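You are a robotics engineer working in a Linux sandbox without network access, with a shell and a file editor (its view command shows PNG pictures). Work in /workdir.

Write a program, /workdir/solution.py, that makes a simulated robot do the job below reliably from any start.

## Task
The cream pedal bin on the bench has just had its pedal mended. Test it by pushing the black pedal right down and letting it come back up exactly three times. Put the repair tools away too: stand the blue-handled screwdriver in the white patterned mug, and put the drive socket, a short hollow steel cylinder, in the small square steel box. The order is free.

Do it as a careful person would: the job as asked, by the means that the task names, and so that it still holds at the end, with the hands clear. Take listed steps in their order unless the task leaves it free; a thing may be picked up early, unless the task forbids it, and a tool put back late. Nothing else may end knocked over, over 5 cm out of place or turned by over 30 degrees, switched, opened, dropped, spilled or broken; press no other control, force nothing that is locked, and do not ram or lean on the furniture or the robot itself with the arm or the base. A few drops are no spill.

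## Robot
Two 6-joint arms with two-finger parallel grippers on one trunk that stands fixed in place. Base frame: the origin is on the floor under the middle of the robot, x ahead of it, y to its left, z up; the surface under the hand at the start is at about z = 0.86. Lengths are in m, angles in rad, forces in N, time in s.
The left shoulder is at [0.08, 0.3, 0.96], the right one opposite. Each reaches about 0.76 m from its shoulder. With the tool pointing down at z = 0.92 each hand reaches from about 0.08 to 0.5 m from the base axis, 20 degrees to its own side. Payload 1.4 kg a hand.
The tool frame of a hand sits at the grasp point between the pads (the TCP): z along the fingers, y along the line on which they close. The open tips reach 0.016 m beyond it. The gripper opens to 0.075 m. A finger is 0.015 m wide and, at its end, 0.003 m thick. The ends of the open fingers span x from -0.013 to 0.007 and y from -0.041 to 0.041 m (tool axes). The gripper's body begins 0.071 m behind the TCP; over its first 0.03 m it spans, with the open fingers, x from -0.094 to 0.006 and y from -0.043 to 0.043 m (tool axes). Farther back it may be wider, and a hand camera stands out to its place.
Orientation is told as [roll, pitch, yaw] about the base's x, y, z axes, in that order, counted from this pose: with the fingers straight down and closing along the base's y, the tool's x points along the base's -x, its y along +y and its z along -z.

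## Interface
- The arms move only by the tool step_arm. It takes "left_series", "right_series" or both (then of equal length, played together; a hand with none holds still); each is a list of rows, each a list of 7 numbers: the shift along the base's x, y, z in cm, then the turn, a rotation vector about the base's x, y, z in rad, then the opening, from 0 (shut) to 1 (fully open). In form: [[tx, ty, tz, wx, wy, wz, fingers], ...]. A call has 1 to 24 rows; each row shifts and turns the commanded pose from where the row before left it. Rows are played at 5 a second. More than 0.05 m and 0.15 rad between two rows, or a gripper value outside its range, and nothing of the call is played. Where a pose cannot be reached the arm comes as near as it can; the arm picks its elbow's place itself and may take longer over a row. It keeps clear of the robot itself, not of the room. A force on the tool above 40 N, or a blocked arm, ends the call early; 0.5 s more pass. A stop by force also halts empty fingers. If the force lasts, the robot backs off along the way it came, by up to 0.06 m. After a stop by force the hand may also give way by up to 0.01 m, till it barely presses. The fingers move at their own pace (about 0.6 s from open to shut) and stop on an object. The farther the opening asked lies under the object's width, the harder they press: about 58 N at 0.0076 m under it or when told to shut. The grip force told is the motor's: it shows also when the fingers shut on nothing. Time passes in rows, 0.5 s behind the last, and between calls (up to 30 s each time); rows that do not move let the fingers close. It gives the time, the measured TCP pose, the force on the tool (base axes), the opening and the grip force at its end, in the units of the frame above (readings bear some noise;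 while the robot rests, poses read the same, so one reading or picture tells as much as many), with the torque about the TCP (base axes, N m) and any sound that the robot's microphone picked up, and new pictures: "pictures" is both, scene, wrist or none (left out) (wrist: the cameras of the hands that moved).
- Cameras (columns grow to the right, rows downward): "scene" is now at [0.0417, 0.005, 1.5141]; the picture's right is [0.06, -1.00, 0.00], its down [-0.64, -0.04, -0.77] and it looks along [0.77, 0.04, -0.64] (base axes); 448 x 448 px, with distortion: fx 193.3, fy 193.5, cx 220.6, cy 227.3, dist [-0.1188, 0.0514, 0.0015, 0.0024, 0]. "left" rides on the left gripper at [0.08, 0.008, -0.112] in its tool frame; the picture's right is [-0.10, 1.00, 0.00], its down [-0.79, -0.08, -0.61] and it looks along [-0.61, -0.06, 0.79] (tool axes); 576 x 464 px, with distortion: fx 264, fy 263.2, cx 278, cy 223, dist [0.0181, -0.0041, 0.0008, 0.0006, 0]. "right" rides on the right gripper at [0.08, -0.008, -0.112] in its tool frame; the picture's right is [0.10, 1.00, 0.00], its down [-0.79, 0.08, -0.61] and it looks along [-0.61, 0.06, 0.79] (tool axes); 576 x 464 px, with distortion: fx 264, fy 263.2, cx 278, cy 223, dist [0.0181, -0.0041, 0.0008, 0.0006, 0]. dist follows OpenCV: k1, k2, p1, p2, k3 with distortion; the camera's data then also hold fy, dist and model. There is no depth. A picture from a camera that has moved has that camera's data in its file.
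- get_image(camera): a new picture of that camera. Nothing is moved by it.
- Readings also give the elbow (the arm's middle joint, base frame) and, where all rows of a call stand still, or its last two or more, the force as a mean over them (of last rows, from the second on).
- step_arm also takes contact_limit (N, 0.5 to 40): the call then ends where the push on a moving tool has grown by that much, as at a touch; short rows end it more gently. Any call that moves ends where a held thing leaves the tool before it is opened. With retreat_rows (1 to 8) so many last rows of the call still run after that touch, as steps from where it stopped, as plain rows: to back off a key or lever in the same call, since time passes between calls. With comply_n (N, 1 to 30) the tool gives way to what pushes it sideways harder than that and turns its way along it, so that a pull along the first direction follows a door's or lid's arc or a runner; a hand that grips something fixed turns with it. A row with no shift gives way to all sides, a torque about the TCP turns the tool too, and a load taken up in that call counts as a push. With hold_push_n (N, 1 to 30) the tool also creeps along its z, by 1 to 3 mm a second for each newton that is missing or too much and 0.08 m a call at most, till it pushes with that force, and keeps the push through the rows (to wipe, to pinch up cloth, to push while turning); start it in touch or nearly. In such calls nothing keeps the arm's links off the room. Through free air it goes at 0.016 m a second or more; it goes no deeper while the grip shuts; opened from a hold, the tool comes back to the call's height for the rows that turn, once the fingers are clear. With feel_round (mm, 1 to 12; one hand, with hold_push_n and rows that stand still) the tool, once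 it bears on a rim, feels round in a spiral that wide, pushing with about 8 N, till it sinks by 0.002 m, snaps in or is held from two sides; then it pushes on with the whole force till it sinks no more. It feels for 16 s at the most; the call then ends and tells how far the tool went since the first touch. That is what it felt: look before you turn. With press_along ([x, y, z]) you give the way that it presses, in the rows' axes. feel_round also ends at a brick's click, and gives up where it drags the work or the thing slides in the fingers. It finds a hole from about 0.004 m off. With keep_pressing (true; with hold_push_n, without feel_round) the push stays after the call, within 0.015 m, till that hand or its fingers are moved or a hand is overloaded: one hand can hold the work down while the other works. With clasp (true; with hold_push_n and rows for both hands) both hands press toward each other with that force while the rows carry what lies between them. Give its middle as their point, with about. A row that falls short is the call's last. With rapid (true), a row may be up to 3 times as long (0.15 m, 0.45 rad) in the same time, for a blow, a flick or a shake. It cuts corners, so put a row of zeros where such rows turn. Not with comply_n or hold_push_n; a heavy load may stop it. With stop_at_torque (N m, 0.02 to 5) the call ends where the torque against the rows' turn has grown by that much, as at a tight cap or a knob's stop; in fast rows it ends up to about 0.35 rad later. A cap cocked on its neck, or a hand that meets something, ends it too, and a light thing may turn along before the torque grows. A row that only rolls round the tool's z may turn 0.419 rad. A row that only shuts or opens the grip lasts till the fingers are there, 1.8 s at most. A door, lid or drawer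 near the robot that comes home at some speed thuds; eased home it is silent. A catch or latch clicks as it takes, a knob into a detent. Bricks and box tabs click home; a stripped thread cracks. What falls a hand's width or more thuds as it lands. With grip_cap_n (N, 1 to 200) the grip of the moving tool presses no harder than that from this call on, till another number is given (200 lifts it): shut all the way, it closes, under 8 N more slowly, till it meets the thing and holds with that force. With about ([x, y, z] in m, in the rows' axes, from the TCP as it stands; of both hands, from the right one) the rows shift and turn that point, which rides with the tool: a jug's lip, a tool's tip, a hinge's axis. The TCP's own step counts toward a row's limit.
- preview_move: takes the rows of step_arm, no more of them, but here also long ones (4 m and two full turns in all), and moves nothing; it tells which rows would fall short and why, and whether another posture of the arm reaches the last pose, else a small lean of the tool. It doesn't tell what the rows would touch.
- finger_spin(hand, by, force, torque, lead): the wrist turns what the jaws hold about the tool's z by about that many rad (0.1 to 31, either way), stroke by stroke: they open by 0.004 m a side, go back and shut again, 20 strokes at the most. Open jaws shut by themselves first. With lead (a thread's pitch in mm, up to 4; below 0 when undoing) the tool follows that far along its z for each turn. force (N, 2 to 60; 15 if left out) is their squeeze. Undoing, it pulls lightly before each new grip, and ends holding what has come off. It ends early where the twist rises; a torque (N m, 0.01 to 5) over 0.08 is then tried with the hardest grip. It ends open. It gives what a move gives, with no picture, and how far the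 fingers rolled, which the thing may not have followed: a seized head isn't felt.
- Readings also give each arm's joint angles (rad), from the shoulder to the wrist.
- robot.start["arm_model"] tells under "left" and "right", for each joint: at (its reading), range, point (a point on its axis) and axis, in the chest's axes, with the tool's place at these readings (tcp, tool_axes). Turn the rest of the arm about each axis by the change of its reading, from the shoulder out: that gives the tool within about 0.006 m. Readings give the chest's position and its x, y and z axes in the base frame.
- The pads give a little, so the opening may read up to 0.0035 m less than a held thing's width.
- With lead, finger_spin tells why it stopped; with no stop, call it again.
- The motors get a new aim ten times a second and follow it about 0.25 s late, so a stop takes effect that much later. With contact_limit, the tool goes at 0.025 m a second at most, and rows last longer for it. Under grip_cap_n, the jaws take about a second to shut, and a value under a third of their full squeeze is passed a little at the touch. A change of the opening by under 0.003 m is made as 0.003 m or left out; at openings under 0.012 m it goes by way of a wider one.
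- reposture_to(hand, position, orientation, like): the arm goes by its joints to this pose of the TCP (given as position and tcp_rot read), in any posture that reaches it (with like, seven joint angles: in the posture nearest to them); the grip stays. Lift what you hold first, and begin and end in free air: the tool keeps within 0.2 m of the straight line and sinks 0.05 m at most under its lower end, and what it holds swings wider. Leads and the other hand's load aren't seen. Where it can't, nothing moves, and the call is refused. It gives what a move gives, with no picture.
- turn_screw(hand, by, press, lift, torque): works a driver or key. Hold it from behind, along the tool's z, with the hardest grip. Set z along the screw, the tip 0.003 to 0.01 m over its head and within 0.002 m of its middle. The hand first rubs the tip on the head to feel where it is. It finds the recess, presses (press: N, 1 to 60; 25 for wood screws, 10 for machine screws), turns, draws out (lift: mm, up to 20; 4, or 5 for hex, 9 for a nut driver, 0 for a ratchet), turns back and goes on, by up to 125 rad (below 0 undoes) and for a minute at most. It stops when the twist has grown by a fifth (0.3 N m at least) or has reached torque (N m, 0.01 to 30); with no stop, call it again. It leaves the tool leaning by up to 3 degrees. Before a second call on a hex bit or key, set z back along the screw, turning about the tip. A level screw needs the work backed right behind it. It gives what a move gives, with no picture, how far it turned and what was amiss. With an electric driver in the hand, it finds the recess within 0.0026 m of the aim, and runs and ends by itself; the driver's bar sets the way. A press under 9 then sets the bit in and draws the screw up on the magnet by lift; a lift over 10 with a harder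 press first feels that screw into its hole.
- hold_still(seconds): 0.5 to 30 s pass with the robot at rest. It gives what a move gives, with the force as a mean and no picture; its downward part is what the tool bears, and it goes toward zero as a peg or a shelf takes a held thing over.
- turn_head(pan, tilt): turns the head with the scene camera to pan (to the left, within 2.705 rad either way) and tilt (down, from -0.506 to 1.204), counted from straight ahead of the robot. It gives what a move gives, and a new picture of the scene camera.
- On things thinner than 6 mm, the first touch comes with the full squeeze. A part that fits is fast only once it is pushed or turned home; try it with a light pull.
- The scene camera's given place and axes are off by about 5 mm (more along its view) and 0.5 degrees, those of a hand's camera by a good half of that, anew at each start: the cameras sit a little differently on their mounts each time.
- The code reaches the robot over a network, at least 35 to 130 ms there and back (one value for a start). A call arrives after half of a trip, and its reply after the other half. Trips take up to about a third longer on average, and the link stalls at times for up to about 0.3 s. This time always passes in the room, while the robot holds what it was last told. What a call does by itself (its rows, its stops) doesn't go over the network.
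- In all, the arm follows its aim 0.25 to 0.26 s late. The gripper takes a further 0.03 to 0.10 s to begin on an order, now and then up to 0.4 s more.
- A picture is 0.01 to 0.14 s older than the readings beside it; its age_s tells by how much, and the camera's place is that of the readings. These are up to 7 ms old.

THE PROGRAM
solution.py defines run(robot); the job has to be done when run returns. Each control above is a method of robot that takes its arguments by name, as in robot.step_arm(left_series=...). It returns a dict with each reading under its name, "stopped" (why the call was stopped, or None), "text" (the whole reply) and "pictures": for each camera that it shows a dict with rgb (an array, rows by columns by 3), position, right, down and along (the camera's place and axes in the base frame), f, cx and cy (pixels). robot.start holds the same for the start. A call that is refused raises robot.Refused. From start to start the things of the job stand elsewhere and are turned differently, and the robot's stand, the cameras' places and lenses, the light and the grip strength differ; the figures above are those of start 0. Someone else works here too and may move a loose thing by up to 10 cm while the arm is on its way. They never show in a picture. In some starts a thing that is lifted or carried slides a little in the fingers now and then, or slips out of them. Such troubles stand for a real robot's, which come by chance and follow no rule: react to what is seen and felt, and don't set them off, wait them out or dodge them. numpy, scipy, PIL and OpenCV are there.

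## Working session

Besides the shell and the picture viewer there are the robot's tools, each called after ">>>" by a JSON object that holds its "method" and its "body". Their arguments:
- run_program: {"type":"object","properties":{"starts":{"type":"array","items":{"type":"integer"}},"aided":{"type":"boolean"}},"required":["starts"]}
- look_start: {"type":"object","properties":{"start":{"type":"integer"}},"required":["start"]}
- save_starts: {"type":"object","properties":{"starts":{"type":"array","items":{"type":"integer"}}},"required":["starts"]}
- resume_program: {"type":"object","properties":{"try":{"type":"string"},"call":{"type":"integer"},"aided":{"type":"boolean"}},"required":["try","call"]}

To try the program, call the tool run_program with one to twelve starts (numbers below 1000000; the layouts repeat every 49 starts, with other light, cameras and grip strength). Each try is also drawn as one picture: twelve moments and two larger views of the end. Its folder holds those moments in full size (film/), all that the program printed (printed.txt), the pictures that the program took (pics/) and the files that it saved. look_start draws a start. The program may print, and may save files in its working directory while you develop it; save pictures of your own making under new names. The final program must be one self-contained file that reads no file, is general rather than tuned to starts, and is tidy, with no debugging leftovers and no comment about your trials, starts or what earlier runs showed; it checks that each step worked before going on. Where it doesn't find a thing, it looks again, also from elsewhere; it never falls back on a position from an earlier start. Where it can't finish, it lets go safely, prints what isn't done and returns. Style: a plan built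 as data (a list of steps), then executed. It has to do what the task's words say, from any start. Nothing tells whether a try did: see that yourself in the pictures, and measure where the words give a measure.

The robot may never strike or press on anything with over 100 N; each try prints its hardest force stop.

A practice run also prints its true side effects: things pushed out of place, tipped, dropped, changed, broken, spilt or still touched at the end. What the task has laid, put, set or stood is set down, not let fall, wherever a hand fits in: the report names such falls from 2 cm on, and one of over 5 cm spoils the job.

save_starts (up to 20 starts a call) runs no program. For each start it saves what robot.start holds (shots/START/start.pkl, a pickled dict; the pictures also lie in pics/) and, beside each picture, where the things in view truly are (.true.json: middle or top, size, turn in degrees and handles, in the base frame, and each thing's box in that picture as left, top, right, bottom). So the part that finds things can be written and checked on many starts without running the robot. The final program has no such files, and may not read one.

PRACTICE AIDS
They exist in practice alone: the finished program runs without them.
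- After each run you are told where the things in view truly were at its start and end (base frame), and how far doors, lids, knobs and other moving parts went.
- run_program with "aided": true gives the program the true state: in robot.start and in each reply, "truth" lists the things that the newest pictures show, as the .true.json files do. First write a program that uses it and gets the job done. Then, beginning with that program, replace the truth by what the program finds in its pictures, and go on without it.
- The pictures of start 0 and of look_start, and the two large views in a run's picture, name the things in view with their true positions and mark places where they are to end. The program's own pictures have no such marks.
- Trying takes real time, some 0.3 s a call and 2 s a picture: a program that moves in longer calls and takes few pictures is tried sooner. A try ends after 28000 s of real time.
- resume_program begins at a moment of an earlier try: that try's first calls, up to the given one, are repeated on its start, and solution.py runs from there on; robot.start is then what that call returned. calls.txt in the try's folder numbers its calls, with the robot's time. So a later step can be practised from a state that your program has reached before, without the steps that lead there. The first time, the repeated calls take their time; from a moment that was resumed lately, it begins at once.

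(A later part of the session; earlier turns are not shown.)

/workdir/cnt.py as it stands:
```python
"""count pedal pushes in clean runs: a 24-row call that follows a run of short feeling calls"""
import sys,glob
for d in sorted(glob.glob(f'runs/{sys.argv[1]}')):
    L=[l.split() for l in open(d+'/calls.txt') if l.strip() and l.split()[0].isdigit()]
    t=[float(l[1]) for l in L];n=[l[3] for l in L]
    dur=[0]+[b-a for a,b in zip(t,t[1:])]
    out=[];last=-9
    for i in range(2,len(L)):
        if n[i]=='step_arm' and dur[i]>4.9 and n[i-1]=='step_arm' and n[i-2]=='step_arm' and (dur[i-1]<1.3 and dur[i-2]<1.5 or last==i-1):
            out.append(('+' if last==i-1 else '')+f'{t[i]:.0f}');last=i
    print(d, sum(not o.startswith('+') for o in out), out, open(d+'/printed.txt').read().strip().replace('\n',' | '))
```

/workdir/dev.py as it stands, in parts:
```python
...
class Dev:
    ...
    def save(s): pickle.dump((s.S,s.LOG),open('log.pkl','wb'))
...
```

>>> {"method": "run_program", "body": {"starts": [19460,731972,79922,295387,320440,196001,400020,747046,557860,827779,574541,847396]}}

```text
start 19460: the program ran to its end; ended at 200 s after 146 calls; force stops 0; side effects: none; picture: runs/052_start19460/film.png
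truly, at the start (base frame, m): pedal middle [0.669, -0.05, 0.899], turned to -0.0 degrees (shut 0.0, open 6.0); 70 mm blue screwdriver middle [0.585, 0.156, 0.873], turned -116.0 degrees; site mug top [0.704, 0.178, 0.866], turned -20.0 degrees; 19 mm drive socket middle [0.455, -0.108, 0.875], turned 178.0 degrees; steel back box middle [0.625, -0.397, 0.872], turned 132.0 degrees; stud finder middle [0.51, 0.57, 0.874], turned -80.0 degrees; patterned mug middle [0.721, 0.172, 0.913], turned -20.0 degrees; voltage pen middle [0.73, -0.388, 0.87], turned 85.0 degrees
truly, at the end (base frame, m): pedal middle [0.669, -0.05, 0.899], turned to -0.0 degrees (shut 0.0, open 6.0); 70 mm blue screwdriver middle [0.69, 0.182, 0.943], turned -48.0 degrees; site mug top [0.704, 0.178, 0.866], turned -20.0 degrees; 19 mm drive socket middle [0.623, -0.397, 0.879], turned 149.0 degrees; steel back box top [0.626, -0.399, 0.863], turned 132.0 degrees; stud finder switch middle [0.508, 0.57, 0.893], turned to -0.0 degrees (shut 0.0, open 40.0); stud finder middle [0.51, 0.57, 0.874], turned -80.0 degrees
truly, parts that move: pedal turns from 0 (shut) to 6 (open) degrees: -0 at the start, -0 to 6.5 on the way, -0 at the end; stud finder switch turns from 0 (shut) to 40 (open) degrees: -0 at the start, -0 to -0 on the way, -0 at the end; voltage pen switch turns from 0 (shut) to 40 (open) degrees: -0 at the start, -0 to -0 on the way, -0 at the end; pedal bin lid turns from 0 (shut) to 94 (open) degrees: -0 at the start, -0 to 33.5 on the way, -0 at the end; wall screw slides from 0 (shut) to 20 (open) mm: 0 at the start, 0 to 0 on the way, 0 at the end
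All done.

start 731972: the program ran to its end; ended at 180 s after 116 calls; force stops 0; side effects: none; picture: runs/052_start731972/film.png
truly, at the start (base frame, m): pedal middle [0.6, -0.001, 0.899], turned to -0.0 degrees (shut 0.0, open 6.0); 70 mm blue screwdriver middle [0.55, 0.13, 0.873], turned 61.0 degrees; 19 mm drive socket middle [0.545, -0.041, 0.875], turned -116.0 degrees; steel back box top [0.595, -0.248, 0.863], turned -179.0 degrees; patterned mug middle [0.539, 0.313, 0.913], turned -128.0 degrees; steel back box middle [0.595, -0.248, 0.872], turned -179.0 degrees; voltage pen middle [0.661, -0.339, 0.87], turned 85.0 degrees; stud finder middle [0.51, 0.57, 0.874], turned -80.0 degrees
truly, at the end (base frame, m): pedal middle [0.6, -0.001, 0.899], turned to -0.0 degrees (shut 0.0, open 6.0); 70 mm blue screwdriver middle [0.557, 0.329, 0.951], turned 38.0 degrees; 19 mm drive socket middle [0.598, -0.248, 0.879], turned -107.0 degrees; steel back box top [0.596, -0.249, 0.863], turned -179.0 degrees; stud finder middle [0.51, 0.57, 0.874], turned -80.0 degrees; extractor nozzle middle [0.451, 0.877, 0.889], turned 1.0 degrees; patterned mug middle [0.539, 0.313, 0.913], turned -128.0 degrees
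truly, parts that move: pedal turns from 0 (shut) to 6 (open) degrees: -0 at the start, -0 to 6.5 on the way, -0 at the end; pedal bin lid turns from 0 (shut) to 94 (open) degrees: -0 at the start, -0 to 23.2 on the way, -0 at the end; voltage pen switch turns from 0 (shut) to 40 (open) degrees: -0 at the start, -0 to -0 on the way, -0 at the end; stud finder switch turns from 0 (shut) to 40 (open) degrees: -0 at the start, -0 to -0 on the way, -0 at the end
All done.

start 79922: the program ran to its end; ended at 176 s after 119 calls; force stops 0; side effects: none; picture: runs/052_start79922/film.png
truly, at the start (base frame, m): pedal middle [0.6, 0.071, 0.899], turned to -0.0 degrees (shut 0.0, open 6.0); 70 mm blue screwdriver middle [0.459, 0.23, 0.873], turned 127.0 degrees; 19 mm drive socket middle [0.481, -0.124, 0.875], turned 79.0 degrees; steel back box top [0.486, -0.214, 0.863], turned -176.0 degrees; steel back box middle [0.486, -0.214, 0.872], turned -176.0 degrees; patterned mug middle [0.557, 0.424, 0.913], turned 77.0 degrees; voltage pen middle [0.661, -0.267, 0.87], turned 85.0 degrees; stud finder middle [0.51, 0.57, 0.874], turned -80.0 degrees; pedal bin middle [0.75, 0.071, 1.032], turned -90.0 degrees
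truly, at the end (base frame, m): pedal middle [0.6, 0.071, 0.899], turned to -0.0 degrees (shut 0.0, open 6.0); 70 mm blue screwdriver middle [0.565, 0.403, 0.943], turned 170.0 degrees; 19 mm drive socket middle [0.486, -0.217, 0.879], turned 56.0 degrees; steel back box top [0.486, -0.214, 0.863], turned -176.0 degrees; stud finder middle [0.51, 0.57, 0.874], turned -80.0 degrees; extractor nozzle middle [0.451, 0.877, 0.889], turned 1.0 degrees; patterned mug middle [0.557, 0.424, 0.913], turned 77.0 degrees
truly, parts that move: pedal turns from 0 (shut) to 6 (open) degrees: -0 at the start, -0 to 6.5 on the way, -0 at the end; pedal bin lid turns from 0 (shut) to 94 (open) degrees: -0 at the start, -0 to 29.4 on the way, -0 at the end; voltage pen switch turns from 0 (shut) to 40 (open) degrees: -0 at the start, -0 to -0 on the way, -0 at the end; stud finder switch turns from 0 (shut) to 40 (open) degrees: -0 at the start, -0 to -0 on the way, -0 at the end
All done.

start 295387: the program ran to its end; ended at 195 s after 147 calls; force stops 0; side effects: none; picture: runs/052_start295387/film.png
truly, at the start (base frame, m): pedal middle [0.65, -0.081, 0.899], turned to -0.0 degrees (shut 0.0, open 6.0); 70 mm blue screwdriver middle [0.558, 0.104, 0.873], turned 16.0 degrees; site mug top [0.636, 0.25, 0.866], turned 13.0 degrees; 19 mm drive socket middle [0.538, -0.078, 0.875], turned -76.0 degrees; steel back box top [0.612, -0.352, 0.863], turned 6.0 degrees; steel back box middle [0.612, -0.352, 0.872], turned 6.0 degrees; patterned mug middle [0.654, 0.254, 0.913], turned 13.0 degrees; voltage pen middle [0.711, -0.419, 0.87], turned 85.0 degrees; voltage pen switch middle [0.706, -0.472, 0.884], turned to -0.0 degrees (shut 0.0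, open 40.0); stud finder middle [0.56, 0.62, 0.874], turned -80.0 degrees
truly, at the end (base frame, m): pedal middle [0.65, -0.081, 0.899], turned to -0.0 degrees (shut 0.0, open 6.0); 70 mm blue screwdriver middle [0.624, 0.254, 0.943], turned -26.0 degrees; site mug top [0.636, 0.25, 0.866], turned 13.0 degrees; 19 mm drive socket middle [0.612, -0.349, 0.879], turned -117.0 degrees; steel back box top [0.612, -0.352, 0.863], turned 6.0 degrees; stud finder switch middle [0.558, 0.62, 0.893], turned to -0.0 degrees (shut 0.0, open 40.0); stud finder middle [0.56, 0.62, 0.874], turned -80.0 degrees
truly, parts that move: pedal turns from 0 (shut) to 6 (open) degrees: -0 at the start, -0 to 6.5 on the way, -0 at the end; voltage pen switch turns from 0 (shut) to 40 (open) degrees: -0 at the start, -0 to -0 on the way, -0 at the end; stud finder switch turns from 0 (shut) to 40 (open) degrees: -0 at the start, -0 to -0 on the way, -0 at the end; pedal bin lid turns from 0 (shut) to 94 (open) degrees: -0 at the start, -0 to 30.3 on the way, -0 at the end
All done.

start 320440: the program ran to its end; ended at 180 s after 122 calls; force stops 0; side effects: none; picture: runs/052_start320440/film.png
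truly, at the start (base frame, m): pedal middle [0.672, 0.0, 0.899], turned to -0.0 degrees (shut 0.0, open 6.0); 70 mm blue screwdriver middle [0.416, 0.196, 0.873], turned -75.0 degrees; site mug top [0.761, 0.289, 0.866], turned -137.0 degrees; 19 mm drive socket middle [0.556, -0.061, 0.875], turned 57.0 degrees; steel back box top [0.628, -0.237, 0.863], turned 83.0 degrees; steel back box middle [0.628, -0.237, 0.872], turned 83.0 degrees; voltage pen middle [0.733, -0.338, 0.87], turned 85.0 degrees; stud finder middle [0.46, 0.62, 0.874], turned -80.0 degrees; patterned mug middle [0.747, 0.276, 0.913], turned -137.0 degrees
truly, at the end (base frame, m): pedal middle [0.672, 0.0, 0.899], turned to -0.0 degrees (shut 0.0, open 6.0); 70 mm blue screwdriver middle [0.748, 0.292, 0.943], turned -22.0 degrees; site mug top [0.761, 0.289, 0.866], turned -137.0 degrees; 19 mm drive socket middle [0.632, -0.235, 0.879], turned 34.0 degrees; steel back box top [0.628, -0.237, 0.863], turned 83.0 degrees; stud finder middle [0.46, 0.62, 0.874], turned -80.0 degrees; extractor nozzle middle [0.401, 0.927, 0.889], turned 1.0 degrees
truly, parts that move: pedal turns from 0 (shut) to 6 (open) degrees: -0 at the start, -0 to 6.5 on the way, -0 at the end; pedal bin lid turns from 0 (shut) to 94 (open) degrees: -0 at the start, -0 to 41.6 on the way, -0 at the end; voltage pen switch turns from 0 (shut) to 40 (open) degrees: -0 at the start, -0 to -0 on the way, -0 at the end; wall screw slides from 0 (shut) to 20 (open) mm: 0 at the start, 0 to 0 on the way, 0 at the end; stud finder switch turns from 0 (shut) to 40 (open) degrees: -0 at the start, -0 to -0 on the way, -0 at the end
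All done.

start 196001: the program ran to its end; ended at 168 s after 120 calls; force stops 0; side effects: none; picture: runs/052_start196001/film.png
truly, at the start (base frame, m): pedal middle [0.64, -0.05, 0.899], turned to -0.0 degrees (shut 0.0, open 6.0); 70 mm blue screwdriver middle [0.405, 0.162, 0.873], turned -134.0 degrees; site mug top [0.694, 0.135, 0.866], turned 5.0 degrees; 19 mm drive socket middle [0.465, -0.283, 0.875], turned 54.0 degrees; steel back box top [0.625, -0.297, 0.863], turned -166.0 degrees; steel back box middle [0.625, -0.297, 0.872], turned -166.0 degrees; stud finder middle [0.41, 0.57, 0.874], turned -80.0 degrees; voltage pen middle [0.701, -0.388, 0.87], turned 85.0 degrees; patterned mug middle [0.713, 0.136, 0.913], turned 5.0 degrees
truly, at the end (base frame, m): pedal middle [0.64, -0.05, 0.899], turned to -0.0 degrees (shut 0.0, open 6.0); 70 mm blue screwdriver middle [0.682, 0.14, 0.942], turned -37.0 degrees; 19 mm drive socket middle [0.626, -0.3, 0.879], turned 39.0 degrees; steel back box top [0.625, -0.297, 0.863], turned -166.0 degrees; stud finder middle [0.41, 0.57, 0.874], turned -80.0 degrees; extractor nozzle middle [0.351, 0.877, 0.889], turned 1.0 degrees; line laser middle [0.53, 0.87, 0.97], turned -90.0 degrees
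truly, parts that move: pedal turns from 0 (shut) to 6 (open) degrees: -0 at the start, -0 to 6.5 on the way, -0 at the end; voltage pen switch turns from 0 (shut) to 40 (open) degrees: -0 at the start, -0 to -0 on the way, -0 at the end; pedal bin lid turns from 0 (shut) to 94 (open) degrees: -0 at the start, -0 to 32.1 on the way, -0 at the end; wall screw slides from 0 (shut) to 20 (open) mm: 0 at the start, 0 to 0 on the way, 0 at the end; stud finder switch turns from 0 (shut) to 40 (open) degrees: -0 at the start, -0 to -0 on the way, -0 at the end
All done.

start 400020: the program ran to its end; ended at 159 s after 121 calls; force stops 0; side effects: none; picture: runs/052_start400020/film.png
truly, at the start (base frame, m): pedal middle [0.484, -0.554, 0.899], turned to -0.0 degrees (shut 0.0, open 6.0); 70 mm blue screwdriver middle [0.472, -0.269, 0.873], turned -118.0 degrees; site mug top [0.659, -0.433, 0.866], turned 22.0 degrees; 19 mm drive socket middle [0.234, -0.566, 0.875], turned 23.0 degrees; steel back box top [0.394, -0.746, 0.863], turned 115.0 degrees; steel back box middle [0.394, -0.746, 0.872], turned 115.0 degrees; voltage pen middle [0.288, -0.836, 0.87], turned 40.0 degrees; pedal bin middle [0.59, -0.66, 1.032], turned -135.0 degrees
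truly, at the end (base frame, m): pedal middle [0.484, -0.554, 0.899], turned to -0.0 degrees (shut 0.0, open 6.0); 70 mm blue screwdriver middle [0.671, -0.436, 0.942], turned 171.0 degrees; site mug top [0.659, -0.433, 0.866], turned 22.0 degrees; 19 mm drive socket middle [0.396, -0.744, 0.879], turned 29.0 degrees; steel back box top [0.394, -0.746, 0.863], turned 115.0 degrees
truly, parts that move: pedal turns from 0 (shut) to 6 (open) degrees: -0 at the start, -0 to 6.5 on the way, -0 at the end; voltage pen switch turns from 0 (shut) to 40 (open) degrees: -0 at the start, -0 to -0 on the way, -0 at the end; pedal bin lid turns from 0 (shut) to 94 (open) degrees: -0 at the start, -0 to 23.7 on the way, -0 at the end; stud finder switch turns from 0 (shut) to 40 (open) degrees: -0 at the start, -0 to -0 on the way, -0 at the end; wall screw slides from 0 (shut) to 20 (open) mm: 0 at the start, 0 to 0 on the way, 0 at the end
All done.

start 747046: the program ran to its end; ended at 195 s after 148 calls; force stops 0; side effects: none; picture: runs/052_start747046/film.png
truly, at the start (base frame, m): pedal middle [0.734, -0.05, 0.899], turned to -0.0 degrees (shut 0.0, open 6.0); 70 mm blue screwdriver middle [0.524, 0.096, 0.873], turned 113.0 degrees; site mug top [0.732, 0.352, 0.866], turned 163.0 degrees; 19 mm drive socket middle [0.494, -0.146, 0.875], turned 103.0 degrees; steel back box middle [0.676, -0.378, 0.872], turned -155.0 degrees; stud finder middle [0.51, 0.57, 0.874], turned -80.0 degrees; patterned mug middle [0.714, 0.357, 0.913], turned 163.0 degrees; voltage pen middle [0.795, -0.388, 0.87], turned 85.0 degrees; voltage pen switch middle [0.79, -0.441, 0.884], turned to -0.0 degrees (shut 0.0, open 40.0)
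truly, at the end (base frame, m): pedal middle [0.734, -0.05, 0.899], turned to -0.0 degrees (shut 0.0, open 6.0); 70 mm blue screwdriver middle [0.745, 0.352, 0.942], turned 171.0 degrees; site mug top [0.732, 0.352, 0.866], turned 163.0 degrees; 19 mm drive socket middle [0.678, -0.378, 0.879], turned 70.0 degrees; steel back box top [0.676, -0.378, 0.863], turned -155.0 degrees; stud finder middle [0.51, 0.57, 0.874], turned -80.0 degrees; extractor nozzle middle [0.451, 0.877, 0.889], turned 1.0 degrees
truly, parts that move: pedal turns from 0 (shut) to 6 (open) degrees: -0 at the start, -0 to 6.5 on the way, -0 at the end; voltage pen switch turns from 0 (shut) to 40 (open) degrees: -0 at the start, -0 to -0 on the way, -0 at the end; pedal bin lid turns from 0 (shut) to 94 (open) degrees: -0 at the start, -0 to 36.3 on the way, -0 at the end; wall screw slides from 0 (shut) to 20 (open) mm: 0 at the start, 0 to 0 on the way, 0 at the end
All done.

start 557860: the program ran to its end; ended at 205 s after 143 calls; force stops 0; side effects: none; picture: runs/052_start557860/film.png
truly, at the start (base frame, m): pedal middle [0.363, -0.556, 0.899], turned to -0.0 degrees (shut 0.0, open 6.0); 70 mm blue screwdriver middle [0.477, -0.222, 0.873], turned 76.0 degrees; site mug top [0.585, -0.457, 0.866], turned 172.0 degrees; 19 mm drive socket middle [0.144, -0.536, 0.875], turned -58.0 degrees; steel back box top [0.098, -0.704, 0.863], turned -172.0 degrees; steel back box middle [0.098, -0.704, 0.872], turned -172.0 degrees; voltage pen middle [0.168, -0.838, 0.87], turned 40.0 degrees; pedal bin middle [0.47, -0.662, 1.032], turned -135.0 degrees; patterned mug middle [0.567, -0.454, 0.913], turned 172.0 degrees; pedal bin lid middle [0.469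, -0.661, 1.223], turned to -0.0 degrees (shut 0.0, open 94.0)
truly, at the end (base frame, m): pedal middle [0.363, -0.556, 0.899], turned to -0.0 degrees (shut 0.0, open 6.0); 70 mm blue screwdriver middle [0.582, -0.456, 0.951], turned 35.0 degrees; site mug top [0.585, -0.457, 0.866], turned 172.0 degrees
truly, parts that move: pedal turns from 0 (shut) to 6 (open) degrees: -0 at the start, -0 to 6.5 on the way, -0 at the end; pedal bin lid turns from 0 (shut) to 94 (open) degrees: -0 at the start, -0 to 33.1 on the way, -0 at the end; voltage pen switch turns from 0 (shut) to 40 (open) degrees: -0 at the start, -0 to -0 on the way, -0 at the end; stud finder switch turns from 0 (shut) to 40 (open) degrees: -0 at the start, -0 to -0 on the way, -0 at the end; wall screw slides from 0 (shut) to 20 (open) mm: 0 at the start, 0 to 0 on the way, 0 at the end
All done.

start 827779: the program ran to its end; ended at 170 s after 122 calls; force stops 0; side effects: none; picture: runs/052_start827779/film.png
truly, at the start (base frame, m): pedal middle [0.55, 0.089, 0.899], turned to -0.0 degrees (shut 0.0, open 6.0); 70 mm blue screwdriver middle [0.451, 0.249, 0.873], turned 82.0 degrees; site mug top [0.632, 0.331, 0.866], turned 129.0 degrees; 19 mm drive socket middle [0.378, 0.05, 0.875], turned -136.0 degrees; steel back box top [0.469, -0.038, 0.863], turned 73.0 degrees; voltage pen middle [0.611, -0.249, 0.87], turned 85.0 degrees; patterned mug middle [0.62, 0.345, 0.913], turned 129.0 degrees; steel back box middle [0.469, -0.038, 0.872], turned 73.0 degrees; stud finder middle [0.46, 0.57, 0.874], turned -80.0 degrees; pedal bin middle [0.7, 0.089, 1.032], turned -90.0 degrees
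truly, at the end (base frame, m): pedal middle [0.55, 0.089, 0.899], turned to -0.0 degrees (shut 0.0, open 6.0); 70 mm blue screwdriver middle [0.615, 0.337, 0.951], turned -124.0 degrees; site mug top [0.632, 0.331, 0.866], turned 129.0 degrees; 19 mm drive socket middle [0.471, -0.04, 0.879], turned -152.0 degrees; steel back box top [0.469, -0.038, 0.863], turned 73.0 degrees; stud finder middle [0.46, 0.57, 0.874], turned -80.0 degrees; extractor nozzle middle [0.401, 0.877, 0.889], turned 1.0 degrees
truly, parts that move: pedal turns from 0 (shut) to 6 (open) degrees: -0 at the start, -0 to 6.5 on the way, -0 at the end; pedal bin lid turns from 0 (shut) to 94 (open) degrees: -0 at the start, -0 to 30.4 on the way, -0 at the end; laser stand crank turns from 0 (shut) to 1080 (open) degrees: -0 at the start, -0 to -0 on the way, -0 at the end; laser switch turns from 0 (shut) to 40 (open) degrees: -0 at the start, -0 to -0 on the way, -0 at the end; stud finder switch turns from 0 (shut) to 40 (open) degrees: -0 at the start, -0 to -0 on the way, -0 at the end; wall screw slides from 0 (shut) to 20 (open) mm: 0 at the start, 0 to 0 on the way, 0 at the end
All done.

start 574541: the program ran to its end; ended at 182 s after 142 calls; force stops 0; side effects: none; picture: runs/052_start574541/film.png
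truly, at the start (base frame, m): pedal middle [0.642, -0.05, 0.899], turned to -0.0 degrees (shut 0.0, open 6.0); 70 mm blue screwdriver middle [0.551, 0.205, 0.873], turned 128.0 degrees; 19 mm drive socket middle [0.524, -0.268, 0.875], turned -51.0 degrees; steel back box top [0.536, -0.192, 0.863], turned 98.0 degrees; steel back box middle [0.536, -0.192, 0.872], turned 98.0 degrees; voltage pen middle [0.703, -0.388, 0.87], turned 85.0 degrees; voltage pen switch middle [0.698, -0.441, 0.884], turned to -0.0 degrees (shut 0.0, open 40.0); patterned mug middle [0.732, 0.192, 0.913], turned 27.0 degrees; stud finder middle [0.61, 0.57, 0.874], turned -80.0 degrees
truly, at the end (base frame, m): pedal middle [0.642, -0.05, 0.899], turned to -0.0 degrees (shut 0.0, open 6.0); 70 mm blue screwdriver middle [0.724, 0.175, 0.942], turned 143.0 degrees; site mug top [0.715, 0.184, 0.866], turned 27.0 degrees; 19 mm drive socket middle [0.542, -0.192, 0.879], turned -63.0 degrees; steel back box top [0.537, -0.193, 0.863], turned 98.0 degrees; stud finder middle [0.61, 0.57, 0.874], turned -80.0 degrees
truly, parts that move: pedal turns from 0 (shut) to 6 (open) degrees: -0 at the start, -0 to 6.5 on the way, -0 at the end; voltage pen switch turns from 0 (shut) to 40 (open) degrees: -0 at the start, -0 to -0 on the way, -0 at the end; pedal bin lid turns from 0 (shut) to 94 (open) degrees: -0 at the start, -0 to 11.6 on the way, -0 at the end; stud finder switch turns from 0 (shut) to 40 (open) degrees: -0 at the start, -0 to -0 on the way, -0 at the end; wall screw slides from 0 (shut) to 20 (open) mm: 0 at the start, 0 to 0 on the way, 0 at the end
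All done.

start 847396: the program ran to its end; ended at 165 s after 126 calls; force stops 0; side effects: none; picture: runs/052_start847396/film.png
truly, at the start (base frame, m): pedal middle [0.668, 0.05, 0.899], turned to -0.0 degrees (shut 0.0, open 6.0); 70 mm blue screwdriver middle [0.535, 0.207, 0.873], turned 59.0 degrees; site mug top [0.676, 0.275, 0.866], turned 79.0 degrees; 19 mm drive socket middle [0.527, 0.047, 0.875], turned -149.0 degrees; steel back box top [0.521, -0.26, 0.863], turned -87.0 degrees; steel back box middle [0.521, -0.26, 0.872], turned -87.0 degrees; patterned mug middle [0.679, 0.293, 0.913], turned 79.0 degrees; voltage pen middle [0.729, -0.288, 0.87], turned 85.0 degrees
truly, at the end (base frame, m): pedal middle [0.668, 0.05, 0.899], turned to -0.0 degrees (shut 0.0, open 6.0); 70 mm blue screwdriver middle [0.682, 0.263, 0.943], turned 130.0 degrees; site mug top [0.676, 0.275, 0.866], turned 79.0 degrees; 19 mm drive socket middle [0.53, -0.256, 0.879], turned 171.0 degrees; steel back box top [0.527, -0.259, 0.863], turned -87.0 degrees; stud finder middle [0.61, 0.67, 0.874], turned -80.0 degrees
truly, parts that move: pedal turns from 0 (shut) to 6 (open) degrees: -0 at the start, -0 to 6.5 on the way, -0 at the end; pedal bin lid turns from 0 (shut) to 94 (open) degrees: -0 at the start, -0 to 30.9 on the way, -0 at the end; stud finder switch turns from 0 (shut) to 40 (open) degrees: -0 at the start, -0 to -0 on the way, -0 at the end; voltage pen switch turns from 0 (shut) to 40 (open) degrees: -0 at the start, -0 to -0 on the way, -0 at the end
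All done.
```

```bash
cd /workdir; python cnt.py '05[12]*' | cut -c1-110; ls runs/052_start557860/pics | grep png | tr '\n' ' '; echo; ls runs/051_start933767/pics | grep png | tr '\n' ' '
```

```text
runs/051_start933767 3 ['64', '84', '104'] All done.
runs/052_start19460 3 ['63', '84', '105'] All done.
runs/052_start196001 3 ['67', '88', '110'] All done.
runs/052_start295387 3 ['62', '84', '104'] All done.
runs/052_start320440 3 ['63', '93', '123'] All done.
runs/052_start400020 3 ['67', '87', '106'] All done.
runs/052_start557860 3 ['113', '133', '154'] All done.
runs/052_start574541 3 ['60', '79', '98'] All done.
runs/052_start731972 3 ['71', '99', '129'] All done.
runs/052_start747046 3 ['67', '88', '108'] All done.
runs/052_start79922 3 ['69', '89', '108'] All done.
runs/052_start827779 3 ['74', '96', '118'] All done.
runs/052_start847396 3 ['70', '90', '110'] All done.
000_left.png 000_right.png 000_scene.png 003_scene.png 004_scene.png 005_scene.png 006_scene.png 007_scene.png 008_scene.png 009_scene.png 010_scene.png 013_right.png 014_scene.png 015_scene.png 017_right.png 018_scene.png 020_scene.png 021_scene.png 022_scene.png 023_scene.png 024_scene.png 027_right.png 028_scene.png 029_scene.png 031_right.png 032_scene.png 034_right.png 036_right.png 051_scene.png 053_right.png 056_right.png 067_right.png 068_scene.png 071_right.png 073_right.png 086_scene.png 087_scene.png 089_right.png 091_right.png 104_scene.png 105_scene.png 107_right.png 109_right.png 122_scene.png 123_scene.png 125_right.png 128_right.png 139_scene.png 141_right.png 143_right.png 157_right.png 160_right.png 
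000_left.png 000_right.png 000_scene.png 003_scene.png 004_scene.png 005_scene.png 008_right.png 010_right.png 023_scene.png 025_right.png 028_right.png 039_right.png 041_scene.png 043_right.png 046_right.png 058_scene.png 059_scene.png 061_right.png 063_right.png 075_scene.png 076_scene.png 078_right.png 080_right.png 092_scene.png 093_scene.png 097_left.png 100_left.png 110_scene.png 112_left.png 115_left.png 130_left.png 133_left.png 
```

View /workdir/runs/052_start557860/film.png

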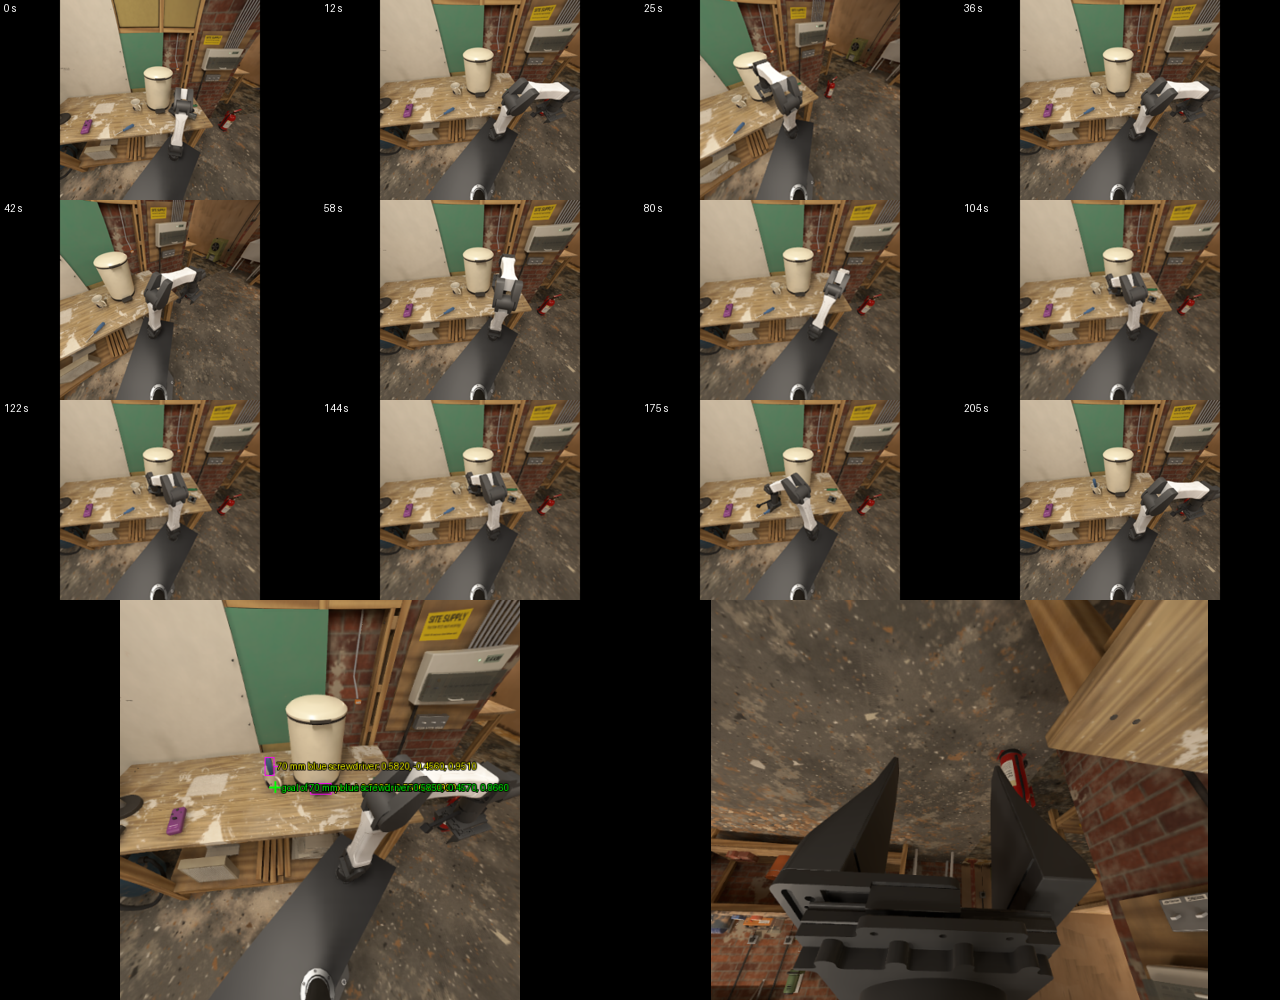

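View /workdir/runs/051_start933767/film.png

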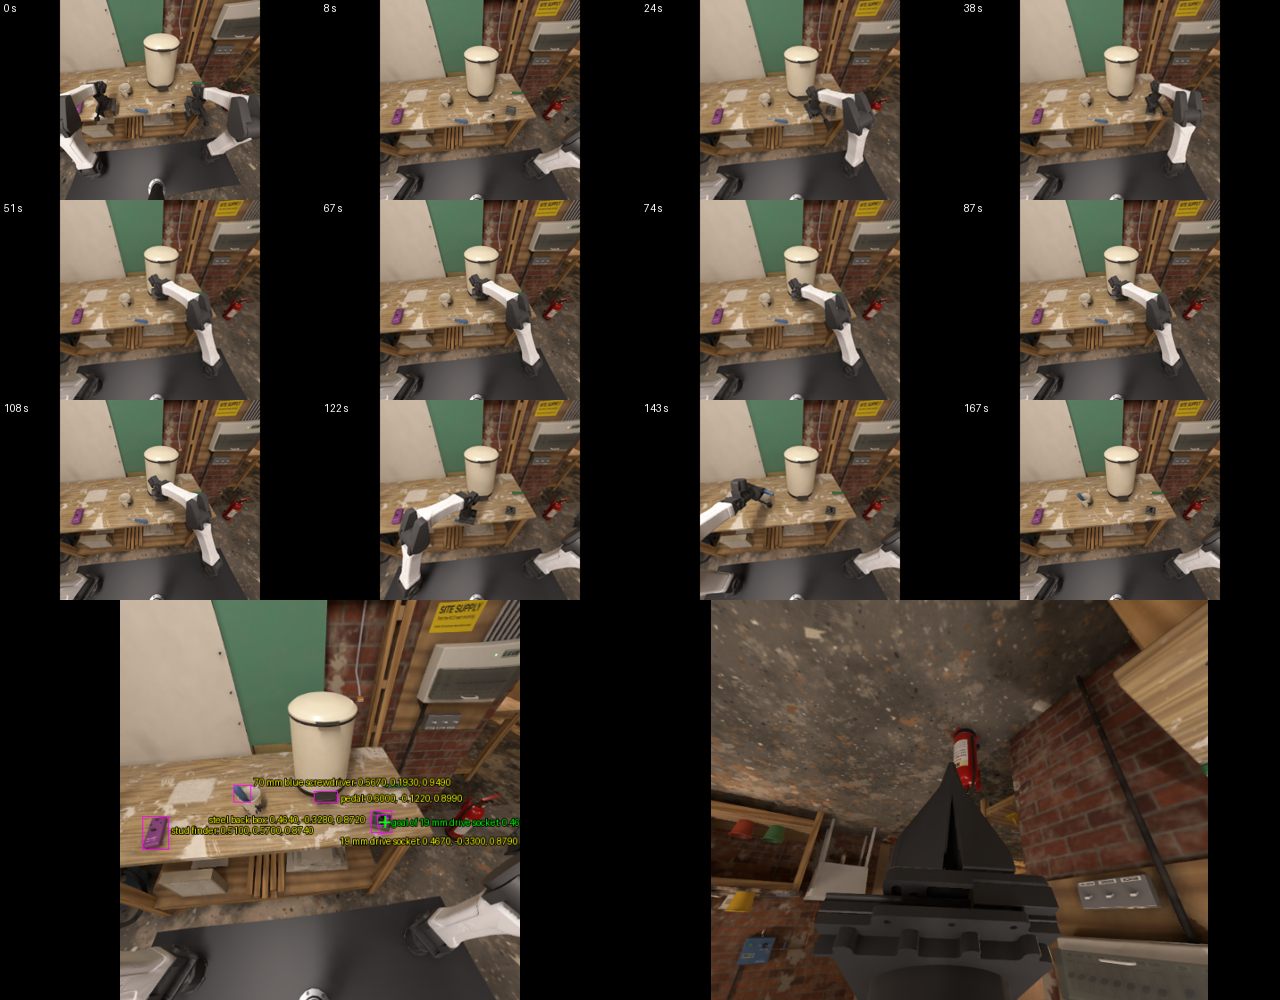

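```bash
cd /workdir; python - <<'E'
from PIL import Image
import glob
d='runs/052_start557860/'
a=Image.open(d+'pics/067_right.png').convert('RGB')
f=glob.glob(d+'film/10_*.png')[0]
b=Image.open(f).convert('RGB');w,h=b.size
b=b.crop((int(w*.45),int(h*.33),int(w*.8),int(h*.62))).resize((560,464),Image.LANCZOS)
o=Image.new('RGB',(a.width+560,464));o.paste(a,(0,0));o.paste(b,(a.width,0));o.save('viz/last.png');print(f)
E
cmp solution.py runs/052_start847396/solution.py && echo same
```

```text
runs/052_start557860/film/10_175s.png
same
```

View /workdir/viz/last.png

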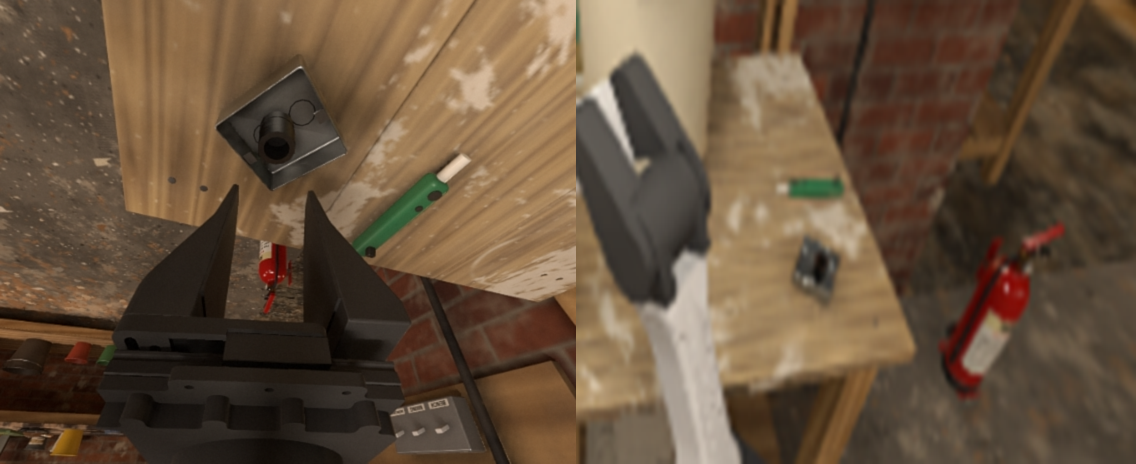

